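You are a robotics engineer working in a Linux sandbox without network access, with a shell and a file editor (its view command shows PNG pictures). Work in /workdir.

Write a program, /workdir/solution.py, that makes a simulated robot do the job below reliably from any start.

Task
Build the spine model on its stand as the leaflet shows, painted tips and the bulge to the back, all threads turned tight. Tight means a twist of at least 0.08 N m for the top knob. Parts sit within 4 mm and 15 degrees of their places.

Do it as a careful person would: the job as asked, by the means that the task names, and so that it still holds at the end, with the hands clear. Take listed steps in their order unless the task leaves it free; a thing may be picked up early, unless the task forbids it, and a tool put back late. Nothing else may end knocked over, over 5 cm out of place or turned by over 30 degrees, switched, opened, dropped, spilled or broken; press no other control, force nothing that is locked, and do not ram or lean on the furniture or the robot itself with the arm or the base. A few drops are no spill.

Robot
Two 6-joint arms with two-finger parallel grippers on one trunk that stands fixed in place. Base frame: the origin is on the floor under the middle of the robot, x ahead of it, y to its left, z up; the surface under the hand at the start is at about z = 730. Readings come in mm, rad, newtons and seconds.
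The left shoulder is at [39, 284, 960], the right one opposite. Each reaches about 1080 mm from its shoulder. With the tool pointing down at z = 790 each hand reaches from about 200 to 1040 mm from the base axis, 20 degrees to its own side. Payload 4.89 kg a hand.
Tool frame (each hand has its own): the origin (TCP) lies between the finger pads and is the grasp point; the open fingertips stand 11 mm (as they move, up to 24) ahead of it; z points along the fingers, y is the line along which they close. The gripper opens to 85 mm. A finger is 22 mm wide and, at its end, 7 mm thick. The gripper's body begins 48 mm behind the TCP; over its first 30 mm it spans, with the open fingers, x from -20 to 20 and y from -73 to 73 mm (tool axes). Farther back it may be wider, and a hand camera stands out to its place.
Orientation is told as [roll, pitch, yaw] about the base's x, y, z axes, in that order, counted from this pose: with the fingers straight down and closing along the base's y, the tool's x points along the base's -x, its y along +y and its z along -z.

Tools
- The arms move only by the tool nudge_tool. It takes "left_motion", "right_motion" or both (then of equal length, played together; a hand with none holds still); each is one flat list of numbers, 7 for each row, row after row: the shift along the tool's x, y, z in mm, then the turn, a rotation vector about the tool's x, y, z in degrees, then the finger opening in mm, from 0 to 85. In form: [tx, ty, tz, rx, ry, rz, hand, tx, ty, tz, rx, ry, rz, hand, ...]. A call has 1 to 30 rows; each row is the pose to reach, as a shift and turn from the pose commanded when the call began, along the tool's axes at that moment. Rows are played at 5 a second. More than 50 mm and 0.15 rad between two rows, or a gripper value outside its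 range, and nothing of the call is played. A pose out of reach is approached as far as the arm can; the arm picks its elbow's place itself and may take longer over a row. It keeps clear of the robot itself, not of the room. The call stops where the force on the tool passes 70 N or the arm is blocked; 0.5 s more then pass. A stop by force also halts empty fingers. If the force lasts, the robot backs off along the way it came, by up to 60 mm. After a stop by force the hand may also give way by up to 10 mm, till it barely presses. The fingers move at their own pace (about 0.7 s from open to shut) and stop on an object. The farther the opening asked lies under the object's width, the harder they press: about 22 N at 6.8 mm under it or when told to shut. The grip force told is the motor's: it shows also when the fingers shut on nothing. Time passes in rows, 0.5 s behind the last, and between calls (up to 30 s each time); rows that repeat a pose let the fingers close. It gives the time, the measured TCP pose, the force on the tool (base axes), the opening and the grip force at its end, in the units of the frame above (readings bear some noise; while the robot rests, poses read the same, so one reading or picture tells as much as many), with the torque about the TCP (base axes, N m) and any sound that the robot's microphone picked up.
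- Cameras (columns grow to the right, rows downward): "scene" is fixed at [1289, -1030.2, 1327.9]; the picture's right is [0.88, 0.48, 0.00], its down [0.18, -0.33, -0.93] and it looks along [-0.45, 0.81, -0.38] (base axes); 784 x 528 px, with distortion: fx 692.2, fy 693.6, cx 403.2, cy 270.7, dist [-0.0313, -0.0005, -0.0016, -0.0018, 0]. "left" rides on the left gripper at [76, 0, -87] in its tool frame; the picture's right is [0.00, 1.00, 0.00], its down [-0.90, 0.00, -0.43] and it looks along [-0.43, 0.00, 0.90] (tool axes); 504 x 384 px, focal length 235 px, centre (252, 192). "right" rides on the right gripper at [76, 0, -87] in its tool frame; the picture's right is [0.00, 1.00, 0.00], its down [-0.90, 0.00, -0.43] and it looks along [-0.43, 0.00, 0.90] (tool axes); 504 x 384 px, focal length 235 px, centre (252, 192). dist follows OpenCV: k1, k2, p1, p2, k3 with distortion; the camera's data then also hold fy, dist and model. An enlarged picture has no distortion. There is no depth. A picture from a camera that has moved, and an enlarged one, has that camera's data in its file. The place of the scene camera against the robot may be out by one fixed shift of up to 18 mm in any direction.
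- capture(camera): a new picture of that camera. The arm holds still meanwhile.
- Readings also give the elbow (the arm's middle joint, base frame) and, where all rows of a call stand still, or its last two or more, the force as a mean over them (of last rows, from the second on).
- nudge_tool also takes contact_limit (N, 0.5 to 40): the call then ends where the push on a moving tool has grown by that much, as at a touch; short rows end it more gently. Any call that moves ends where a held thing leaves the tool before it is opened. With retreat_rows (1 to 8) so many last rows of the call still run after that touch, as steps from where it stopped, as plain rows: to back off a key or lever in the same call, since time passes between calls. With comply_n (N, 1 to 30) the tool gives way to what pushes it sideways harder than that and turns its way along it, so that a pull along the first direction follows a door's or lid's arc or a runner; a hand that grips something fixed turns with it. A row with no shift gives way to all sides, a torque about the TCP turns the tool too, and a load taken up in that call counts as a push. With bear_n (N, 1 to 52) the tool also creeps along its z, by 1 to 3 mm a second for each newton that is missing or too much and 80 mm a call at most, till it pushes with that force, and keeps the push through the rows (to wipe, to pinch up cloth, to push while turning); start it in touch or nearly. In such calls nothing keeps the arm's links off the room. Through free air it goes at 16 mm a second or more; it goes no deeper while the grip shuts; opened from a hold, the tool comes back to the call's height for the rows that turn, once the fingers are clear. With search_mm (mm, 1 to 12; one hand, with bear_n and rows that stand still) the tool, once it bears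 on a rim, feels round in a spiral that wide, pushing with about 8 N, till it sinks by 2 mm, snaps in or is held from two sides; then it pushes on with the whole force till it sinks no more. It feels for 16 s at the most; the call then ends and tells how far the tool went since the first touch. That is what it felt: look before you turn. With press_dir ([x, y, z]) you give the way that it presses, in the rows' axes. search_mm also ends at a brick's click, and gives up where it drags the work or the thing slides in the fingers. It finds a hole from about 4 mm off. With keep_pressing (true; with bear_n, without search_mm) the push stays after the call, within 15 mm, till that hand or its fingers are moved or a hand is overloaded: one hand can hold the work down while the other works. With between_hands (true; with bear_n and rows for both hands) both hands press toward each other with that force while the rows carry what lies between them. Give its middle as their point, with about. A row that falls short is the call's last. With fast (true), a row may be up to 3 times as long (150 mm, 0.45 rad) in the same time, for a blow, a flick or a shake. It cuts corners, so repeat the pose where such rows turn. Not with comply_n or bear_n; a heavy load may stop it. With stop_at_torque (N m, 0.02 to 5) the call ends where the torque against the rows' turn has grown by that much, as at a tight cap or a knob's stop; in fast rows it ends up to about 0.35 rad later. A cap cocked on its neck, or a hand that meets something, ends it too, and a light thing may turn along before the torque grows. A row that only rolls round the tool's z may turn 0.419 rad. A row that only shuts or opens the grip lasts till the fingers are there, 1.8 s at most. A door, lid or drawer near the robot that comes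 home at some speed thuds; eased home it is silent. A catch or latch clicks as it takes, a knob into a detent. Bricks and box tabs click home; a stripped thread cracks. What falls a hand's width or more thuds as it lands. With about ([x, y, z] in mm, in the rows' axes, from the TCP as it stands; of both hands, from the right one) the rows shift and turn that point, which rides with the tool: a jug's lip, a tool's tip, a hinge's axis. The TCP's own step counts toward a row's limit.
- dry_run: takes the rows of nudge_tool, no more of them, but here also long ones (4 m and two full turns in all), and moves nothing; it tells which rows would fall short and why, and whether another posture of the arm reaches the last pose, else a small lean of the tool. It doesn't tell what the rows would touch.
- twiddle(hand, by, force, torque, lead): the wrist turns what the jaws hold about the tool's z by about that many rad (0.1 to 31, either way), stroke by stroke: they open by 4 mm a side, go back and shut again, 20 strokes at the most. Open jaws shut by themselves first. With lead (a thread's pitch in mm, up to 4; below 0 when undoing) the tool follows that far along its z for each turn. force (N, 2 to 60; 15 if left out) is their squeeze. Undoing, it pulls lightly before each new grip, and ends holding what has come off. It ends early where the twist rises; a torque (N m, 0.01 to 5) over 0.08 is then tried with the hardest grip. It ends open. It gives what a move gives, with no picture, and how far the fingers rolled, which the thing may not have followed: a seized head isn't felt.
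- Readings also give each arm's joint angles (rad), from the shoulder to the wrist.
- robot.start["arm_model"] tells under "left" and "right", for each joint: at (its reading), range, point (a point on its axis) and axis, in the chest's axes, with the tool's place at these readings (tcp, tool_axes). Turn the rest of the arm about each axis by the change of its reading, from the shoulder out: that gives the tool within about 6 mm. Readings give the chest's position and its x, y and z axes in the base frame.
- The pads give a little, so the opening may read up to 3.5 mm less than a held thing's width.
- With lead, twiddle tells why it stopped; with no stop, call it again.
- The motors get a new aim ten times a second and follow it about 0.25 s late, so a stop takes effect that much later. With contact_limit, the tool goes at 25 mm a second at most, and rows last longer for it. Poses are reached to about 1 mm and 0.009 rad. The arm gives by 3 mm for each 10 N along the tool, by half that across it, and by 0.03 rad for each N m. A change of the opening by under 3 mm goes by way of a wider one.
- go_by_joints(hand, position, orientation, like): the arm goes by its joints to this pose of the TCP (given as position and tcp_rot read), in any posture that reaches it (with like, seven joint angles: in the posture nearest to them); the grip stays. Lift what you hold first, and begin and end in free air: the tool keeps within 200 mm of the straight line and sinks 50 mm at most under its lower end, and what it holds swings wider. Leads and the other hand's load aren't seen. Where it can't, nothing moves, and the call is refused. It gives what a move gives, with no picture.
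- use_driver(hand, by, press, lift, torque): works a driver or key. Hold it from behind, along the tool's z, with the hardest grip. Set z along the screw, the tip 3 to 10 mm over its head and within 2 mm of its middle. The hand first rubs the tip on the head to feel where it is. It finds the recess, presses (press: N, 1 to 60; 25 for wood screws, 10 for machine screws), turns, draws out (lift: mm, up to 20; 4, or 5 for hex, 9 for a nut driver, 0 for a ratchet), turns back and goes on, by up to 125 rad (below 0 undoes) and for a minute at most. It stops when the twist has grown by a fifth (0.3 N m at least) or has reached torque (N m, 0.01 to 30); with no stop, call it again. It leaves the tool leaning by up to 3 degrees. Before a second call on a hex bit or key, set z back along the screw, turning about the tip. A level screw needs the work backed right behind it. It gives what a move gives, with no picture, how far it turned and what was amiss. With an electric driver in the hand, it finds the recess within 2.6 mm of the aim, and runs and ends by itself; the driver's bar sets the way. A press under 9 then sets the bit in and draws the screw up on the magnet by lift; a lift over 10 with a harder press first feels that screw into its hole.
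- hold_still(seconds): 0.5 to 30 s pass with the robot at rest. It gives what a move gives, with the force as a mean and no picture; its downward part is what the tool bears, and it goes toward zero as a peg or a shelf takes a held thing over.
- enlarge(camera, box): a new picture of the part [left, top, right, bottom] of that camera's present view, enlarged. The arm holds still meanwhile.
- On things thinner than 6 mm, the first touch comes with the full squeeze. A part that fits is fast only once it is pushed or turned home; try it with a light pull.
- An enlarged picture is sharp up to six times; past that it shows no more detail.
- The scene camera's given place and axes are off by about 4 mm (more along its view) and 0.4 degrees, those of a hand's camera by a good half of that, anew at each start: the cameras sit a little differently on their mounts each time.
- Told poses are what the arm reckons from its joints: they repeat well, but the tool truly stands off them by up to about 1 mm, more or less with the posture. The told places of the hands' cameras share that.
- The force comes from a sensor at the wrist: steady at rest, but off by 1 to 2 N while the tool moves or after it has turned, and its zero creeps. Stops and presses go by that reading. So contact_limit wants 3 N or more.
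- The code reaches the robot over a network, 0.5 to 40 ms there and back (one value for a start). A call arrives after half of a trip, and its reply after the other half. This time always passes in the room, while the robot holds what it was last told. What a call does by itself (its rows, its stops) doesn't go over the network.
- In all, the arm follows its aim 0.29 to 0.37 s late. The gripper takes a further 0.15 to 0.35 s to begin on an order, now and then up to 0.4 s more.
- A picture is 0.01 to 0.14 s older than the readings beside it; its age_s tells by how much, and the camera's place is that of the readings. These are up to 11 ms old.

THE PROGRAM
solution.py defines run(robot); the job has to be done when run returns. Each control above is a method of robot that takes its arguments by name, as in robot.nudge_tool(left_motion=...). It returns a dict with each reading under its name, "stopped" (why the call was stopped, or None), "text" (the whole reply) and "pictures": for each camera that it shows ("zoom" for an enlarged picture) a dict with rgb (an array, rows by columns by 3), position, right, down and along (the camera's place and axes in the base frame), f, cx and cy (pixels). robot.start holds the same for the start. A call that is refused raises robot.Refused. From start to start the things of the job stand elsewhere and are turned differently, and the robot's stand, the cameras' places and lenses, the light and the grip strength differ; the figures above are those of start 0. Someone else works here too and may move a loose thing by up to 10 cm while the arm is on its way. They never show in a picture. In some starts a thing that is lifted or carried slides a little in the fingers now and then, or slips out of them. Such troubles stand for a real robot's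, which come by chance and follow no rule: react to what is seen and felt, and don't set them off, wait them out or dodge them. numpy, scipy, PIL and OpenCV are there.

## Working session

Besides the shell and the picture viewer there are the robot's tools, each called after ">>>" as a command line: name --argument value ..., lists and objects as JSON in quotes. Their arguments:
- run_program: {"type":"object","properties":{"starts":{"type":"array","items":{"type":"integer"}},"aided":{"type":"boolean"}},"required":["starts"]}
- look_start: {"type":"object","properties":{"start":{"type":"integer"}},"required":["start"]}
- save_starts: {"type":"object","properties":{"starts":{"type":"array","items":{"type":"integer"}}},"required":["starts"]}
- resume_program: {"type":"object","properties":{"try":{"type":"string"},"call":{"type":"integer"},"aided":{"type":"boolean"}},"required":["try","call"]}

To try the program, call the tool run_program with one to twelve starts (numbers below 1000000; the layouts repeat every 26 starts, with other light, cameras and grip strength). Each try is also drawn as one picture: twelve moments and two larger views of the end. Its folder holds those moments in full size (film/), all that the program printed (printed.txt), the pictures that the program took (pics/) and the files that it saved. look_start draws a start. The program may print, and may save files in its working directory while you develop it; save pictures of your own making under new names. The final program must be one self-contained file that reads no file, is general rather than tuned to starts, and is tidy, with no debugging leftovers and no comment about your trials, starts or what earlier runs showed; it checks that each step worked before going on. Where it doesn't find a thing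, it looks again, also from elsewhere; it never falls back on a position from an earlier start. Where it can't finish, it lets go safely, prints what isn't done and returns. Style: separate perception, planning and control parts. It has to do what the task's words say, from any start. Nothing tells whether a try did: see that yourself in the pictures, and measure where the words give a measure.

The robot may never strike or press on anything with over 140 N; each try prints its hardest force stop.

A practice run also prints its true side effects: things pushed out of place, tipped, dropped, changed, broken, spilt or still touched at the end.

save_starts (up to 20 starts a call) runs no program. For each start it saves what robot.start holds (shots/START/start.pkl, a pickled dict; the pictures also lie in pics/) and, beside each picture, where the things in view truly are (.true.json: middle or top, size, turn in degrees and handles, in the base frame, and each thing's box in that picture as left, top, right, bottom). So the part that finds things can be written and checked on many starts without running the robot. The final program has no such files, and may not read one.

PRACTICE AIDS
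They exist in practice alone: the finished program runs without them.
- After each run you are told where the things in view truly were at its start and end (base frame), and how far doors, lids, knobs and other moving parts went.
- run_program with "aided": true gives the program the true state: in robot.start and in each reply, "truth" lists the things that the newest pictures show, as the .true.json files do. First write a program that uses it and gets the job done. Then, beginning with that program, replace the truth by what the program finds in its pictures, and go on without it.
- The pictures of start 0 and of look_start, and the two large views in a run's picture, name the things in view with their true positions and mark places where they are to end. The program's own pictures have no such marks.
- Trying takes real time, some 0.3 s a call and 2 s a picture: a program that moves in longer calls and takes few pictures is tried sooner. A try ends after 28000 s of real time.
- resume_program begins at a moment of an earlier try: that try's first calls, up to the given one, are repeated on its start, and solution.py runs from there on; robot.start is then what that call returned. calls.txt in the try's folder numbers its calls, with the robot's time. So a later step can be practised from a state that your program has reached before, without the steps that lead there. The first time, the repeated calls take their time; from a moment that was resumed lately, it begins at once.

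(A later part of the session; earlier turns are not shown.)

>>> run_program --starts '[39,29,48,10]' --aided true

```text
start 39: the program ran to its end; ended at 51 s after 80 calls; force stops 0; side effects: none; picture: runs/009_start39/film.png
truly, at the start (base frame, mm): large disc middle [735.0, -197.0, 735.0], turned -51.0 degrees; red marked vertebra middle [720.0, 95.0, 745.0], turned 44.0 degrees; bulging disc middle [1039.0, -172.0, 735.0], turned -45.0 degrees; orange marked vertebra middle [524.0, 26.0, 745.0], turned 94.0 degrees; large disc middle [941.0, -281.0, 735.0], turned 80.0 degrees; yellow marked vertebra middle [664.0, -122.0, 744.0], turned 72.0 degrees; large disc middle [694.0, -274.0, 735.0], turned -85.0 degrees; green marked vertebra middle [810.0, 300.0, 744.0], turned -52.0 degrees; large disc middle [787.0, -320.0, 735.0], turned -41.0 degrees; teal marked vertebra middle [835.0, 168.0, 743.0], turned -114.0 degrees; small disc middle [851.0, -355.0, 734.0], turned 128.0 degrees; blue marked vertebra middle [611.0, -30.0, 742.0], turned -42.0 degrees; small disc middle [1037.0, -81.0, 734.0], turned 33.0 degrees; purple marked vertebra middle [619.0, 157.0, 741.0], turned -53.0 degrees; small disc middle [960.0, -132.0, 734.0], turned -106.0 degrees; top knob middle [831.0, -199.0, 737.0], turned 138.0 degrees
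truly, at the end (base frame, mm): large disc middle [735.0, -197.0, 735.0], turned -51.0 degrees; red marked vertebra middle [720.0, 95.0, 745.0], turned 44.0 degrees; bulging disc middle [1039.0, -172.0, 735.0], turned -45.0 degrees; orange marked vertebra middle [524.0, 26.0, 745.0], turned 94.0 degrees; large disc middle [941.0, -281.0, 735.0], turned 80.0 degrees; yellow marked vertebra middle [664.0, -122.0, 744.0], turned 72.0 degrees; large disc middle [694.0, -274.0, 735.0], turned -85.0 degrees; green marked vertebra middle [810.0, 300.0, 744.0], turned -52.0 degrees; large disc middle [787.0, -320.0, 735.0], turned -41.0 degrees; teal marked vertebra middle [835.0, 168.0, 743.0], turned -114.0 degrees; small disc middle [851.0, -355.0, 734.0], turned 128.0 degrees; blue marked vertebra middle [611.0, -30.0, 742.0], turned -42.0 degrees; small disc middle [1037.0, -81.0, 734.0], turned 33.0 degrees; purple marked vertebra middle [619.0, 157.0, 741.0], turned -53.0 degrees; small disc middle [960.0, -132.0, 734.0], turned -106.0 degrees; top knob middle [831.0, -199.0, 737.0], turned 138.0 degrees

start 29: the program ran to its end; ended at 49 s after 80 calls; force stops 0; side effects: none; picture: runs/009_start29/film.png
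truly, at the start (base frame, mm): large disc middle [930.0, -132.0, 735.0], turned 27.0 degrees; red marked vertebra middle [642.0, 18.0, 745.0], turned -49.0 degrees; bulging disc middle [924.0, -272.0, 735.0], turned -137.0 degrees; orange marked vertebra middle [499.0, 24.0, 745.0], turned -139.0 degrees; large disc middle [868.0, -305.0, 735.0], turned -64.0 degrees; yellow marked vertebra middle [663.0, -122.0, 744.0], turned 120.0 degrees; large disc middle [867.0, -178.0, 735.0], turned -111.0 degrees; green marked vertebra middle [688.0, 187.0, 744.0], turned 116.0 degrees; large disc middle [979.0, -208.0, 735.0], turned 12.0 degrees; teal marked vertebra middle [847.0, 157.0, 743.0], turned 30.0 degrees; small disc middle [839.0, -236.0, 734.0], turned -49.0 degrees; blue marked vertebra middle [573.0, -56.0, 742.0], turned 58.0 degrees; small disc middle [701.0, -226.0, 734.0], turned 3.0 degrees; purple marked vertebra middle [585.0, 113.0, 741.0], turned 94.0 degrees; small disc middle [763.0, -174.0, 734.0], turned 162.0 degrees; top knob middle [1068.0, -162.0, 737.0], turned 71.0 degrees
truly, at the end (base frame, mm): large disc middle [930.0, -132.0, 735.0], turned 27.0 degrees; red marked vertebra middle [642.0, 18.0, 745.0], turned -49.0 degrees; bulging disc middle [924.0, -272.0, 735.0], turned -137.0 degrees; orange marked vertebra middle [499.0, 24.0, 745.0], turned -139.0 degrees; large disc middle [868.0, -305.0, 735.0], turned -64.0 degrees; yellow marked vertebra middle [663.0, -122.0, 744.0], turned 120.0 degrees; large disc middle [867.0, -178.0, 735.0], turned -111.0 degrees; green marked vertebra middle [688.0, 187.0, 744.0], turned 116.0 degrees; large disc middle [979.0, -208.0, 735.0], turned 12.0 degrees; teal marked vertebra middle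 [847.0, 157.0, 743.0], turned 30.0 degrees; small disc middle [839.0, -236.0, 734.0], turned -49.0 degrees; blue marked vertebra middle [573.0, -56.0, 742.0], turned 58.0 degrees; small disc middle [701.0, -226.0, 734.0], turned 3.0 degrees; purple marked vertebra middle [585.0, 113.0, 741.0], turned 94.0 degrees; small disc middle [763.0, -174.0, 734.0], turned 162.0 degrees; top knob middle [1068.0, -162.0, 737.0], turned 71.0 degrees

start 48: the program ran to its end; ended at 50 s after 80 calls; force stops 0; side effects: none; picture: runs/009_start48/film.png
truly, at the start (base frame, mm): large disc middle [577.0, -44.0, 735.0], turned -49.0 degrees; red marked vertebra middle [607.0, 235.0, 745.0], turned 2.0 degrees; bulging disc middle [724.0, -96.0, 735.0], turned 148.0 degrees; orange marked vertebra middle [308.0, -78.0, 745.0], turned 140.0 degrees; large disc middle [817.0, 18.0, 735.0], turned 75.0 degrees; yellow marked vertebra middle [457.0, -72.0, 744.0], turned 32.0 degrees; large disc middle [710.0, 153.0, 735.0], turned -5.0 degrees; green marked vertebra middle [344.0, 292.0, 744.0], turned 162.0 degrees; large disc middle [711.0, 98.0, 735.0], turned -167.0 degrees; teal marked vertebra middle [381.0, 154.0, 743.0], turned -96.0 degrees; small disc middle [755.0, 18.0, 734.0], turned -92.0 degrees; blue marked vertebra middle [260.0, 42.0, 742.0], turned 11.0 degrees; small disc middle [678.0, -7.0, 734.0], turned 122.0 degrees; purple marked vertebra middle [363.0, 53.0, 741.0], turned -53.0 degrees; small disc middle [813.0, 227.0, 734.0], turned -177.0 degrees; top knob middle [826.0, -139.0, 737.0], turned 17.0 degrees
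truly, at the end (base frame, mm): large disc middle [577.0, -44.0, 735.0], turned -49.0 degrees; red marked vertebra middle [607.0, 235.0, 745.0], turned 2.0 degrees; bulging disc middle [724.0, -96.0, 735.0], turned 148.0 degrees; orange marked vertebra middle [308.0, -78.0, 745.0], turned 140.0 degrees; large disc middle [817.0, 18.0, 735.0], turned 75.0 degrees; yellow marked vertebra middle [457.0, -72.0, 744.0], turned 32.0 degrees; large disc middle [710.0, 153.0, 735.0], turned -5.0 degrees; green marked vertebra middle [344.0, 292.0, 744.0], turned 162.0 degrees; large disc middle [711.0, 98.0, 735.0], turned -167.0 degrees; teal marked vertebra middle [381.0, 154.0, 743.0], turned -96.0 degrees; small disc middle [755.0, 18.0, 734.0], turned -92.0 degrees; blue marked vertebra middle [260.0, 42.0, 742.0], turned 11.0 degrees; small disc middle [678.0, -7.0, 734.0], turned 122.0 degrees; purple marked vertebra middle [363.0, 53.0, 741.0], turned -53.0 degrees; small disc middle [813.0, 227.0, 734.0], turned -177.0 degrees; top knob middle [826.0, -139.0, 737.0], turned 17.0 degrees

start 10: the program ran to its end; ended at 50 s after 80 calls; force stops 0; side effects: none; picture: runs/009_start10/film.png
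truly, at the start (base frame, mm): large disc middle [920.0, -169.0, 735.0], turned 139.0 degrees; red marked vertebra middle [601.0, 79.0, 745.0], turned -58.0 degrees; bulging disc middle [839.0, -254.0, 735.0], turned -76.0 degrees; orange marked vertebra middle [351.0, 16.0, 745.0], turned -79.0 degrees; large disc middle [835.0, -86.0, 735.0], turned 19.0 degrees; yellow marked vertebra middle [513.0, -176.0, 744.0], turned -28.0 degrees; large disc middle [670.0, -266.0, 735.0], turned 131.0 degrees; green marked vertebra middle [603.0, 239.0, 744.0], turned 39.0 degrees; large disc middle [497.0, -51.0, 735.0], turned -144.0 degrees; teal marked vertebra middle [736.0, 202.0, 743.0], turned -17.0 degrees; small disc middle [781.0, -129.0, 734.0], turned -62.0 degrees; blue marked vertebra middle [412.0, -109.0, 742.0], turned -167.0 degrees; small disc middle [717.0, 89.0, 734.0], turned -33.0 degrees; purple marked vertebra middle [466.0, 101.0, 741.0], turned -176.0 degrees; small disc middle [875.0, -346.0, 734.0], turned -80.0 degrees; top knob middle [707.0, -348.0, 737.0], turned 146.0 degrees
truly, at the end (base frame, mm): large disc middle [920.0, -169.0, 735.0], turned 139.0 degrees; red marked vertebra middle [601.0, 79.0, 745.0], turned -58.0 degrees; bulging disc middle [839.0, -254.0, 735.0], turned -76.0 degrees; orange marked vertebra middle [351.0, 16.0, 745.0], turned -79.0 degrees; large disc middle [835.0, -86.0, 735.0], turned 19.0 degrees; yellow marked vertebra middle [513.0, -176.0, 744.0], turned -28.0 degrees; large disc middle [670.0, -266.0, 735.0], turned 131.0 degrees; green marked vertebra middle [603.0, 239.0, 744.0], turned 39.0 degrees; large disc middle [497.0, -51.0, 735.0], turned -144.0 degrees; teal marked vertebra middle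 [736.0, 202.0, 743.0], turned -17.0 degrees; small disc middle [781.0, -129.0, 734.0], turned -62.0 degrees; blue marked vertebra middle [412.0, -109.0, 742.0], turned -167.0 degrees; small disc middle [717.0, 89.0, 734.0], turned -33.0 degrees; purple marked vertebra middle [466.0, 101.0, 741.0], turned -176.0 degrees; small disc middle [875.0, -346.0, 734.0], turned -80.0 degrees; top knob middle [707.0, -348.0, 737.0], turned 146.0 degrees
```

```bash
cd /workdir && ls . src dev runs && cat src/a_kit.py
```

```text
.:
dev
pics
runs
shots
solution.py
src
start0
view

dev:
__pycache__
build.sh
exp_mech.py
fit.py
lib.py
main.py
mont.py
prof.pkl
stereo.py

runs:
003_start4
004_start4
005_start4
006_start4
007_start13
007_start16
007_start25
009_start10
009_start29
009_start39
009_start48

src:
a_kit.py
b_perception.py
"""Builds the spine model on its stand.

Both hand cameras survey the table. Each part is then gripped from its front with the hand leaning
back, so that the bar passes in front of the gripper, is guided down the bar to its seat and let go.
A part that cannot be gripped that way where it lies is first moved, by either hand, to a free spot.
Last, the knob is screwed down.

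Units are mm, rad, N and N m. A frame is a 4 x 4 matrix. The frame of a part has its origin in the
middle of the underside, x to the back and z up. A stance is a tool pose with a level closing line:
[x, y, z, heading, lean], the fingers pointing toward `heading`, `lean` away from straight down.
"""
import itertools
from dataclasses import dataclass, field

import cv2
import numpy as np
from scipy import ndimage
from scipy.spatial import ConvexHull
from scipy.spatial.transform import Rotation

# ======================================================================================================
# Geometry
# ======================================================================================================

DEG = np.pi / 180
TABLE_Z = 730.0
HANDS = ("left", "right")
SIDE = {"left": 1, "right": -1}
FINGERS_DOWN = np.diag([-1.0, 1.0, -1.0, 1.0])


def frame(x=0.0, y=0.0, z=0.0, yaw=0.0, pitch=0.0):
    """The frame at (x, y, z), turned about z and then about its own y. Arrays give arrays of frames."""
    x, y, z, yaw, pitch = np.broadcast_arrays(x, y, z, yaw, pitch)
    c, s, cp, sp, zero = np.cos(yaw), np.sin(yaw), np.cos(pitch), np.sin(pitch), np.zeros(x.shape)
    rows = [[c * cp, -s, c * sp, x], [s * cp, c, s * sp, y], [-sp, zero, cp, z], [zero, zero, zero, zero + 1]]
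    return np.moveaxis(np.array(rows, float), (0, 1), (-2, -1))


def frame_of(axes, position):
    result = np.eye(4)
    result[:3, :3], result[:3, 3] = axes, position
    return result


def apply(frames, points):
    """Points (n x 3) given in a frame, or in each of several, as seen from outside."""
    return np.asarray(points, float) @ np.swapaxes(frames[..., :3, :3], -1, -2) + frames[..., None, :3, 3]


def point_in(one_frame, x=0.0, y=0.0, z=0.0):
    return apply(one_frame, [[x, y, z]])[0]


def inverse(frames):
    return np.linalg.inv(frames)


def unit(vectors):
    vectors = np.asarray(vectors, float)
    return vectors / np.maximum(np.linalg.norm(vectors, axis=-1, keepdims=True), 1e-12)


def wrap(angle):
    return (angle + np.pi) % (2 * np.pi) - np.pi


def yaw_of(frames):
    return np.arctan2(-frames[..., 0, 1], frames[..., 1, 1])


def tool_frame(stances):
    x, y, z, heading, lean = np.moveaxis(np.asarray(stances, float), -1, 0)
    return frame(x, y, z, heading, -lean) @ FINGERS_DOWN


def stance_of(tools):
    lean = np.arctan2(-tools[..., 2, 0], -tools[..., 2, 2])
    return np.stack([tools[..., 0, 3], tools[..., 1, 3], tools[..., 2, 3], yaw_of(tools), lean], -1)


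def raised(frames, by):
    return frame(z=by) @ frames


def turn_between(a, b):
    """The rotation vector, in the axes of frame a, that turns a into b."""
    return Rotation.from_matrix(a[:3, :3].T @ b[:3, :3]).as_rotvec()


def blend(a, b, share):
    turn = Rotation.from_rotvec(turn_between(a, b) * share).as_matrix()
    return frame_of(a[:3, :3] @ turn, a[:3, 3] + share * (b[:3, 3] - a[:3, 3]))


def distance(a, b):
    return float(np.linalg.norm(a[:3, 3] - b[:3, 3]))


# ======================================================================================================
# The kit
# ======================================================================================================

@dataclass(frozen=True)
class Kind:
    name: str
    finish: str             # the colour of its top face
    depth: float            # of the round body, front to back
    width: float
    height: float
    rim: float              # by how much the top face stands back from the outline
    symmetry: int = 1       # how many turns about z leave it as it was
    wedge: float = 0.0      # by how much the top face slopes to the back
    tip_hue: float = None   # of a vertebra's painted tip

    @property
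    def is_vertebra(self):
        return self.tip_hue is not None

    @property
    def middle(self):
        """The frame halfway along the slot, with z along it."""
        return frame(pitch=self.wedge / 2) @ frame(z=self.height / 2)

    @property
    def top(self):
        return self.middle @ frame(z=self.height / 2, pitch=self.wedge / 2)


BLUE_DISC = Kind("blue disc", "blue", 32, 45, 10, 1.55, symmetry=2)
PINK_DISC = Kind("pink disc", "pink", 32, 45, 10, 1.55)
GREY_DISC = Kind("grey disc", "grey", 28, 37, 8, 1.3, symmetry=2)
KNOB = Kind("knob", "black", 27, 27, 15, 0, symmetry=12)
L5 = Kind("L5 (red tip)", "bone", 35, 50, 27, 0.6, wedge=8 * DEG, tip_hue=0 * DEG)
L4 = Kind("L4 (orange tip)", "bone", 35, 48, 27, 0.6, wedge=7 * DEG, tip_hue=21 * DEG)
L3 = Kind("L3 (yellow tip)", "bone", 34, 46, 27, 0.6, wedge=6 * DEG, tip_hue=47 * DEG)
L2 = Kind("L2 (green tip)", "bone", 33, 44, 26, 0.6, wedge=4 * DEG, tip_hue=125 * DEG)
L1 = Kind("L1 (teal tip)", "bone", 32, 42, 25, 0.6, wedge=-1 * DEG, tip_hue=180 * DEG)
T12 = Kind("T12 (blue tip)", "bone", 30, 40, 23, 0.6, wedge=-4 * DEG, tip_hue=222 * DEG)
T11 = Kind("T11 (purple tip)", "bone", 29, 38, 21, 0.6, wedge=-4 * DEG, tip_hue=270 * DEG)
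VERTEBRAE = (L5, L4, L3, L2, L1, T12, T11)
LEAFLET = (BLUE_DISC, L5, PINK_DISC, L4, BLUE_DISC, L3, BLUE_DISC, L2, BLUE_DISC, L1,
           GREY_DISC, T12, GREY_DISC, T11, GREY_DISC, KNOB)

SLOT = (3.0, 6.3)           # half sizes
SLOT_CHAMFER = 1.3
TIP_BEHIND_BODY = 37.0      # from the back of a vertebra's body to the middle of its painted tip
BAR = (2.25, 5.5)           # half sizes
STUD_RADIUS = 2.3
STUD_LENGTH = 12.0
STAND_HEIGHT = 344.0        # the stand's frame lies at the tip of its stud, with x to the back
BASE = (80.0, 75.0)         # half sizes
BASE_TOP = frame(x=3.0, z=14.5 - STAND_HEIGHT)
NAME_PLATE = (10.2, 45.2)   # half sizes
NAME_PLATE_AT = frame(x=-56.0, z=14.5 - STAND_HEIGHT)


def seat_depth(step):
    """How far down the bar, from the tip of the stud, the underside of a leaflet step's part ends up."""
    return STUD_LENGTH + sum(kind.height for kind in LEAFLET[step:-1])


def bar_frame(depth):
    """The bar's cross-section at a depth, in the stand's frame. It bends as the wedges of the stack do."""
    section, reached = frame(z=-min(depth, STUD_LENGTH)), STUD_LENGTH
    for kind in LEAFLET[-2::-1]:
        length = np.clip(depth - reached, 0, kind.height)
        half_bend = frame(pitch=-kind.wedge * length / kind.height / 2)
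        section = section @ half_bend @ frame(z=-length) @ half_bend
        reached += kind.height
    return section @ frame(z=-max(depth - reached, 0))


def on_bar(kind, depth):
    """The frame of a part whose underside is at a depth on the bar (above it, if that is negative)."""
    return bar_frame(depth - kind.height / 2) @ inverse(kind.middle)


@dataclass(eq=False)
class Part:
    kind: Kind
    pose: np.ndarray
    score: float = 0.0      # how well the pictures bear it out
```

```bash
cd /workdir && cat src/b_perception.py
```

```text
# ======================================================================================================
# Perception
# ======================================================================================================

PAD_HALF_WIDTH = 11.0
OPEN_PAD_TIP = 11.0
OPEN_PAD_Y = 42.6
FINGER_OUTLINE = np.array([[0, 262], [90, 262], [140, 218], [178, 218], [180, 262], [150, 330],
                           [175, 342], [252, 335], [252, 384], [0, 384]])   # pixels; mirrored on the right


class Picture:
    """A pinhole picture together with the frame of the camera that took it."""

    def __init__(self, data, camera):
        self.rgb = np.asarray(data["rgb"], np.uint8)
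        self.log = np.log(self.rgb.astype(np.float32) + 25)
        self.camera = camera
        self.eye = camera[:3, 3]
        self.focal = float(data["f"])
        self.centre = np.array([data["cx"], data["cy"]], float) - 0.5
        self.size = np.array(self.rgb.shape[1::-1])
        self._slopes = {}

    def project(self, points):
        local = (np.asarray(points, float) - self.eye) @ self.camera[:3, :3]
        return local[..., :2] / np.maximum(local[..., 2:], 1.0) * self.focal + self.centre

    def on_level(self, pixels, z):
        """Where the rays through pixels reach the height z."""
        across = (np.asarray(pixels, float) - self.centre) / self.focal
        rays = np.concatenate([across, np.ones_like(across[..., :1])], -1) @ self.camera[:3, :3].T
        return self.eye + rays * ((z - self.eye[2]) / np.minimum(rays[..., 2], -0.05))[..., None]

    def shows(self, points):
        pixels = self.project(points)
        return ((pixels >= 0) & (pixels <= self.size - 1)).all(-1)

    def colours(self, points):
        return sample(self.rgb, self.project(points)).astype(float)

    def slopes(self, sigma):
        """The picture's gradients along columns and rows, scaled to the height of a step."""
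        sigma = max(0.8, round(sigma * 2) / 2)
        if sigma not in self._slopes:
            smooth = cv2.GaussianBlur(self.log, (0, 0), sigma) * np.float32(sigma * 2.5 / 8)
            self._slopes[sigma] = cv2.Sobel(smooth, -1, 1, 0), cv2.Sobel(smooth, -1, 0, 1)
        return self._slopes[sigma]

    def homography(self, z):
        """From (x, y) on the level z to pixels."""
        lens = np.array([[self.focal, 0, self.centre[0]], [0, self.focal, self.centre[1]], [0, 0, 1]])
        return lens @ self.camera[:3, :3].T @ np.column_stack([np.eye(3)[:, :2], [0, 0, z] - self.eye])

    def from_above(self, image, z, corner, shape, cell):
        """An image of this picture redrawn on the level z, with columns along x and rows along y."""
        grid = np.array([[cell, 0, corner[0]], [0, cell, corner[1]], [0, 0, 1]])
        return cv2.warpPerspective(image, self.homography(z) @ grid, tuple(int(n) for n in shape),
                                   flags=cv2.INTER_LINEAR | cv2.WARP_INVERSE_MAP)

    def clear_of_fingers(self):
        """Which pixels of a full picture the open gripper leaves free."""
        mask = np.ones(self.rgb.shape[:2], np.uint8)
        for outline in (FINGER_OUTLINE, FINGER_OUTLINE * [-1, 1] + [self.size[0], 0]):
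            cv2.fillPoly(mask, [outline.astype(np.int32)], 0)
        return mask


def sample(image, pixels):
    grid = pixels.astype(np.float32).reshape(-1, pixels.shape[-2], 2)
    values = cv2.remap(image, grid, None, cv2.INTER_LINEAR)
    return values.reshape(pixels.shape[:-1] + image.shape[2:])


def disc_kernel(size):
    return cv2.getStructuringElement(cv2.MORPH_ELLIPSE, (size, size))


# ---- Fitting outlines --------------------------------------------------------------------------------
# An outline is a 3 x n x 3 array: points on an edge, the same a little way along it, and a little outside.

def line(start, end, outward, spacing=0.5):
    start, end = np.asarray(start, float), np.asarray(end, float)
    count = max(2, int(np.linalg.norm(end - start) / spacing))
    points = start + (end - start) * ((np.arange(count) + 0.5) / count)[:, None]
    return np.stack([points, points + 0.1 * unit(end - start), points + 0.1 * unit(outward)])


def polygon(corners, spacing=0.5):
    corners = np.asarray(corners, float)
    sides = zip(corners, np.roll(corners, 1, 0))
    return np.concatenate([line(a, b, (a + b) / 2 - corners.mean(0), spacing) for a, b in sides], 1)


def rectangle(half_x, half_y, z=0.0, spacing=0.5):
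    return polygon([[half_x, half_y, z], [-half_x, half_y, z], [-half_x, -half_y, z], [half_x, -half_y, z]],
                   spacing)


def ring(half_x, half_y, count, phase=0.0):
    angles = phase + np.arange(count) * 2 * np.pi / count
    return np.stack([half_x * np.cos(angles), half_y * np.sin(angles), np.zeros(count)], -1)


def ellipse(half_x, half_y, count=80):
    points = ring(half_x, half_y, count)
    return np.stack([points, ring(half_x, half_y, count, 0.005), 1.01 * points])


def edge_support(picture, outline, dark_inside, poses, blur):
    """For each pose and outline point: how clearly (up to 1) the picture shows an edge there."""
    on, along, outside = (picture.project(apply(poses, points)) for points in outline)
    normal = unit((along - on)[..., ::-1] * [1, -1])
    normal *= np.sign(((outside - on) * normal).sum(-1))[..., None]
    away = np.linalg.norm(apply(poses[0], outline[0]).mean(0) - picture.eye)
    by_column, by_row = picture.slopes(blur * picture.focal / away)
    step = sample(by_column, on) * normal[..., :1] + sample(by_row, on) * normal[..., 1:]
    step = dark_inside * step.mean(-1) if dark_inside else np.sqrt((step ** 2).mean(-1))
    return step / (np.abs(step) + 0.15)


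def fit(evidence, guess, span, blur, steps=9, rounds=6):
    """The pose near a guess at which outlines lie best on edges, and its mean support.

    evidence: (picture, outline, dark_inside) triples; dark_inside is 1, -1, or 0 where it is not known.
    span: how far to search in x, y, z, yaw and pitch, along the axes of the guess.
    """
    span, best, support = np.array(span, float), np.zeros(len(span)), 0.0
    for _ in range(rounds):
        axes = [np.linspace(-reach, reach, steps) if reach else [0.0] for reach in span]
        trials = best + np.array(list(itertools.product(*axes)))
        poses = guess @ frame(*trials.T)
        scores = np.concatenate([edge_support(*term, poses, blur) for term in evidence], -1).mean(-1)
        best, support = trials[scores.argmax()], float(scores.max())
        span, blur, steps = span * 2.2 / (steps - 1), max(blur / 2, 0.08), 5
    return guess @ frame(*best), support


# ---- The hand cameras --------------------------------------------------------------------------------

def pad_outline(side):
    """The edges of an open finger's pad that stand against the background, in the tool's frame."""
    y, tip = side * OPEN_PAD_Y, OPEN_PAD_TIP
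    return np.concatenate([line([-6, y, tip], [6, y, tip], [0, 0, 1], 0.8),
                           line([-PAD_HALF_WIDTH, y, tip - 26], [-PAD_HALF_WIDTH, y, tip - 6], [-1, 0, 0], 1.3)], 1)


def mount_correction(pad_pictures):
    """The shift, in the tool's frame, that puts a camera where its (side, picture) views of the pads say."""
    evidence = [(picture, pad_outline(side), 1) for side, picture in pad_pictures]
    seen_at, support = fit(evidence, np.eye(4), [7, 7, 7], 0.6, steps=15, rounds=7)
    return inverse(seen_at) if support > 0.3 else np.eye(4)


# ---- The table and what stands on it -----------------------------------------------------------------

MAP_CORNER = np.array([140.0, -800.0])
MAP_SIZE = np.array([1200.0, 1600.0])
SWEEP_HEIGHTS = np.r_[np.arange(-800, -60, 60), np.arange(-60, 120, 6), np.arange(120, 330, 4)]


def fine_detail(picture):
    return cv2.GaussianBlur(picture.log, (0, 0), 0.8) - cv2.GaussianBlur(picture.log, (0, 0), 2.5)


def edge_points(picture, neighbours):
    """Points in space on the edges in a picture, by matching it with its neighbours level by level."""
    def window(a, b):
        return cv2.boxFilter(cv2.transform(a * b, np.ones((1, 3), np.float32) / 3), -1, (5, 5))

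    detail = fine_detail(picture)
    energy = window(detail, detail)
    others = [(other, fine_detail(other) * other.clear_of_fingers()[..., None]) for other in neighbours]
    match = np.ones((len(SWEEP_HEIGHTS),) + energy.shape, np.float32)
    for level, z in enumerate(TABLE_Z + SWEEP_HEIGHTS):
        for other, image in others:
            moved = cv2.warpPerspective(image, picture.homography(z) @ inverse(other.homography(z)),
                                        energy.shape[::-1])
            likeness = 2 * window(detail, moved) / (energy + window(moved, moved) + 1e-5)
            match[level] = np.minimum(match[level], likeness)
    levels, best = match.argmax(0), match.max(0)
    match[np.abs(np.arange(len(match), dtype=np.int16)[:, None, None] - levels.astype(np.int16)) <= 8] = -1
    strength = (detail ** 2).mean(-1)
    sure = (best > 0.85) & (best > match.max(0) + 0.15) & (strength > np.maximum(0.6 * energy, 0.012 ** 2))
    rows, columns = np.nonzero(sure & (picture.clear_of_fingers() > 0))
    return picture.on_level(np.column_stack([columns, rows]), TABLE_Z + SWEEP_HEIGHTS[levels[rows, columns]])


def well_supported(points, cell, least):
    """The points that share a cube of the given size with enough others."""
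    _, index, counts = np.unique(np.floor(points / cell) @ [1e6, 1e3, 1], return_inverse=True, return_counts=True)
    return points[counts[index] >= least]


def table_outline(points):
    level = points[(np.abs(points[:, 2] - TABLE_Z) < 8) & (points[:, 0] > MAP_CORNER[0])]
    return cv2.convexHull(well_supported(level * [1, 1, 0], 20, 25)[:, :2].astype(np.float32))[:, 0]


def standing_things(points, stand, parts):
    """Point clusters of all that rises from the table, the kit left out."""
    inside = ((points[:, :2] > MAP_CORNER) & (points[:, :2] < MAP_CORNER + MAP_SIZE)).all(1)
    points = points[inside & (points[:, 2] > TABLE_Z + 20)]
    keep = (np.abs(apply(inverse(stand @ BASE_TOP), points)[:, :2]) > np.add(BASE, 12)).any(1)
    for part in parts:
        middle, reach = (point_in(part.pose, x=22), 62) if part.kind.is_vertebra else (point_in(part.pose), 34)
        keep &= (np.linalg.norm(points[:, :2] - middle[:2], axis=1) > reach) | (points[:, 2] > TABLE_Z + 55)
    points = well_supported(points[keep], 14, 6)
    cells = tuple(((points[:, :2] - MAP_CORNER) / 10).astype(int).T)
    occupied = np.zeros((MAP_SIZE / 10).astype(int), np.uint8)
    occupied[cells] = 1
    count, labels = cv2.connectedComponents(cv2.dilate(occupied, np.ones((3, 3), np.uint8)))
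    clusters = [points[labels[cells] == label] for label in range(1, count)]
    return [cluster for cluster in clusters if len(cluster) >= 40]


# ---- The stand ---------------------------------------------------------------------------------------

def rough_stand(pictures):
    """The stand's frame to a few mm, from the dark base and its light name plate in full pictures."""
    cell, z = 4.0, TABLE_Z + STAND_HEIGHT + BASE_TOP[2, 3]
    total = seen = 0.0
    for picture in pictures:
        free = picture.clear_of_fingers().astype(np.float32)
        shade = picture.log.mean(-1)
        shade = (shade - np.percentile(shade[free > 0], 85)).astype(np.float32) * free
        total = total + picture.from_above(shade, z, MAP_CORNER, MAP_SIZE / cell, cell)
        seen = seen + picture.from_above(free, z, MAP_CORNER, MAP_SIZE / cell, cell)
    mosaic = (total / np.maximum(seen, 1)).astype(np.float32)
    offsets = np.arange(-32, 33) * cell
    grid = np.stack([*np.meshgrid(offsets, offsets), np.zeros((65, 65))], -1)
    found = []
    for yaw in np.arange(0, 360, 5) * DEG:
        local = apply(frame(yaw=-yaw), grid)[..., :2]
        off_base = (np.abs(local - BASE_TOP[:2, 3]) - BASE).max(-1)
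        off_plate = (np.abs(local - NAME_PLATE_AT[:2, 3]) - NAME_PLATE).max(-1)
        zones = [(off_base > -25) & (off_base < 0) & (off_plate > 0), (off_base > 0) & (off_base < 16), off_plate < 0]
        base, around, plate = (cv2.filter2D(mosaic, -1, zone / zone.sum()) for zone in zones)
        contrast = np.maximum(around - base, 0) * np.maximum(plate - base, 0)
        row, column = np.unravel_index(contrast.argmax(), contrast.shape)
        found.append((contrast.max(), *(MAP_CORNER + cell * np.array([column, row])), yaw))
    contrast, x, y, yaw = max(found)
    return frame(x, y, TABLE_Z + STAND_HEIGHT, yaw) if contrast > 0.06 else None


def fit_base(picture, guess):
    plate = apply(NAME_PLATE_AT, rectangle(*NAME_PLATE, spacing=1.5))
    stand, support = fit([(picture, plate, -1)], guess, [14, 14, 0, 8 * DEG], 2.0, steps=13)
    return stand if support > 0.4 else None


def stud_outline(stand, eye):
    """The silhouette of the stud and of the end of the bar, as seen from a place."""
    toward = unit(apply(inverse(stand), [eye])[0] * [1, 1, 0])
    across = np.cross([0, 0, 1], toward)
    edges = []
    for side in (across, -across):
        corner = np.append(np.where(side[:2] < 0, -1, 1) * BAR, 0)
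        edges.append(line(STUD_RADIUS * side - [0, 0, 11], STUD_RADIUS * side - [0, 0, 1], side))
        edges.append(line(corner + point_in(bar_frame(17)), corner + point_in(bar_frame(30)), side))
    tip = ellipse(STUD_RADIUS - 0.5, STUD_RADIUS - 0.5, 40)
    return np.concatenate(edges + [tip[:, tip[0] @ toward < -0.7]], 1)


def fit_stud(pictures, guess):
    evidence = [(picture, stud_outline(guess, picture.eye), 0) for picture in pictures]
    stand, support = fit(evidence, guess, [6, 6, 4], 0.4, steps=19)
    return stand if support > 0.24 else None


# ---- The parts ---------------------------------------------------------------------------------------

FINISHES = {        # log colour against the table: brightness, red over green, blue over green
    "bone": (0.05, 0.04, -0.19), "blue": (-0.13, -0.19, 0.17), "pink": (-0.22, 0.34, 0.06),
    "grey": (-0.45, -0.04, 0.06), "black": (-0.95, -0.03, 0.03)}
FINISH_SPREAD = np.array([0.22, 0.07, 0.07])
LEAST_SUPPORT = 0.27


def top_outlines(kind):
    """(outline, dark_inside) pairs of a part's top face, in the part's frame."""
    if kind is KNOB:
        radius = kind.width / 2 / np.cos(np.pi / kind.symmetry)
        outlines = [(polygon(ring(radius, radius, kind.symmetry, np.pi / kind.symmetry), 0.8), 1)]
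    else:
        outlines = [(rectangle(*SLOT, -SLOT_CHAMFER, 0.8), 1), (rectangle(*np.add(SLOT, SLOT_CHAMFER), 0, 1.2), 0),
                    (ellipse(kind.depth / 2 - kind.rim, kind.width / 2 - kind.rim, 64), 0)]
    return [(apply(kind.top, outline), dark_inside) for outline, dark_inside in outlines]


def fit_part(picture, kind, guess, reach=3.0, turn=12 * DEG, rounds=6):
    evidence = [(picture, *outline) for outline in top_outlines(kind)]
    return Part(kind, *fit(evidence, guess, [reach, reach, 0, turn], reach / 5, steps=7, rounds=rounds))


def table_colour(picture, spot):
    """The colour of the bare table around a spot."""
    around = np.concatenate([ring(radius, radius, 60) for radius in (32, 42, 52, 62)]) + spot
    colours = picture.colours(around)[picture.shows(around)]
    if len(colours) < 20:
        colours = picture.rgb[::8, ::8].reshape(-1, 3).astype(float)
    lightness = colours.min(1)
    return np.median(colours[lightness >= np.percentile(lightness, 60)], 0) + 1


def finish_at(picture, spot, white):
    """The finish of the plain face around a spot, or None."""
    face = np.log(picture.colours(ring(10.3, 10.3, 48) + spot) + 25) - np.log(white + 25)
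    red, green, blue = np.median(face, 0)
    tone = np.array([(red + green + blue) / 3, red - green, blue - green])
    miss, finish = min((np.linalg.norm((tone - ideal) / FINISH_SPREAD), name) for name, ideal in FINISHES.items())
    low, high = np.percentile(face.mean(1), [15, 85])
    return finish if miss < 2.8 and high - low < 0.3 else None


def paint_at(picture, spot, white, radius):
    """The share of strongly coloured pixels around a spot, and their hue."""
    patch = np.concatenate([ring(r, r, 12) for r in np.linspace(0.5, radius, 5)]) + spot
    colours = (picture.colours(patch) / white).astype(np.float32)
    hue, saturation, value = cv2.cvtColor(colours[None], cv2.COLOR_RGB2HSV)[0].T
    could_be_bone = (hue > 15) & (hue < 70)
    painted = (saturation > np.where(could_be_bone, 0.48, 0.3)) & (value > 0.2)
    return painted.mean(), np.angle((painted * saturation * np.exp(1j * hue * DEG)).sum())


def lying_at(picture, kind, pixel, yaw, level):
    """The frame of a part that lies on a level with the middle of its top face at a pixel."""
    top = picture.on_level(pixel, level + kind.top[2, 3])
    return frame(top[0], top[1], level, yaw) @ frame(x=-kind.top[0, 3])


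def name_vertebra(picture, pixel, yaw, level, white):
    """Which vertebra has its slot at a pixel, and which way its tip points; None if no tip shows."""
    options = []
    for kind, turn in itertools.product(VERTEBRAE, (yaw, yaw + np.pi)):
        pose = lying_at(picture, kind, pixel, turn, level)
        share, hue = paint_at(picture, point_in(pose, kind.depth / 2 + TIP_BEHIND_BODY, 0, 11), white, 6)
        if share > 0.2:
            options.append((abs(wrap(hue - kind.tip_hue)) - 0.2 * share, kind, pose))
    return min(options, key=lambda option: option[0])[1:] if options else None


def bulge_to_back(picture, pose):
    """The pink disc's frame, or the same turned half round: whichever has the red bulge at its back."""
    def redness(option):
        colours = picture.colours(apply(option, ring(1.5, 3, 12) + [PINK_DISC.depth / 2 + 2.5, 0, 7.5])) + 25
        return np.mean(np.log(colours[:, 0] / colours[:, 1]) + np.log(colours[:, 0] / colours[:, 2]))
    return max((pose, pose @ frame(yaw=np.pi)), key=redness)


def identify(picture, pixel, level):
    """The part whose top face is centred on a pixel, or None."""
    spot = picture.on_level(pixel, level + 10)
    white = table_colour(picture, spot)
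    finish = finish_at(picture, spot, white)
    if finish is None:
        return None
    kind = L2 if finish == "bone" else next(kind for kind in LEAFLET if kind.finish == finish)
    poses = np.array([lying_at(picture, kind, pixel, yaw, level) for yaw in np.arange(0, 180, 10) * DEG])
    support = sum(edge_support(picture, *outline, poses, 1.0).sum(-1) for outline in top_outlines(kind))
    pose = fit_part(picture, kind, poses[support.argmax()], rounds=2).pose
    if kind.is_vertebra:
        named = name_vertebra(picture, picture.project(point_in(pose @ kind.top)), yaw_of(pose), level, white)
        if named is None:
            return None
        kind, pose = named
    if kind is PINK_DISC:
        pose = bulge_to_back(picture, pose)
    part = fit_part(picture, kind, pose, 2.0, (15 if kind is KNOB else 8) * DEG)
    return part if is_whole(picture, part) else None


def is_whole(picture, part):
    """Whether the picture shows a part's slot, and its outline all the way round."""
    supports = [edge_support(picture, *outline, part.pose[None], 0.5)[0] for outline in top_outlines(part.kind)]
    weakest_side = min(side.mean() for side in np.array_split(supports[-1], 6))
    if part.kind is KNOB:
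        return weakest_side > -0.05 and supports[0].mean() > 0.4
    return part.score > LEAST_SUPPORT and supports[0].mean() > 0.3 and weakest_side > 0.1


def dark_spots(picture, level):
    """The pixels of dark spots as small as a slot or as large as the knob."""
    z = level + 10
    corners = picture.on_level(picture.size * [[0, 0], [0, 1], [1, 0], [1, 1]], z)[:, :2]
    low, high = np.maximum(corners.min(0), MAP_CORNER), np.minimum(corners.max(0), MAP_CORNER + MAP_SIZE)
    if (high - low).min() < 20:
        return []
    millimetre = picture.focal / np.linalg.norm(picture.on_level(picture.size / 2, z) - picture.eye)
    shade = cv2.GaussianBlur(picture.log.mean(-1), (0, 0), max(0.6 * millimetre, 0.5))
    shade = picture.from_above(shade, z, low, high - low, 1.0)
    inside = cv2.erode((shade > 3).astype(np.uint8), disc_kernel(25)) > 0
    spots = []
    for size, depth, smallest, largest in ((13, 0.2, 25, 190), (41, 0.6, 400, 1200)):
        dark = cv2.morphologyEx(shade, cv2.MORPH_BLACKHAT, disc_kernel(size)) > depth
        dark = cv2.morphologyEx(dark.astype(np.uint8), cv2.MORPH_OPEN, disc_kernel(size // 4))
        _, _, stats, centres = cv2.connectedComponentsWithStats(dark)
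        spots += [[*(low + centre), z] for area, centre in zip(stats[1:, cv2.CC_STAT_AREA], centres[1:])
                  if smallest <= area <= largest and inside[int(centre[1]), int(centre[0])]]
    return [picture.project(spot) for spot in spots]


def find_parts(picture, level=TABLE_Z):
    parts = [identify(picture, pixel, level) for pixel in dark_spots(picture, level)]
    return [part for part in parts if part is not None]
```

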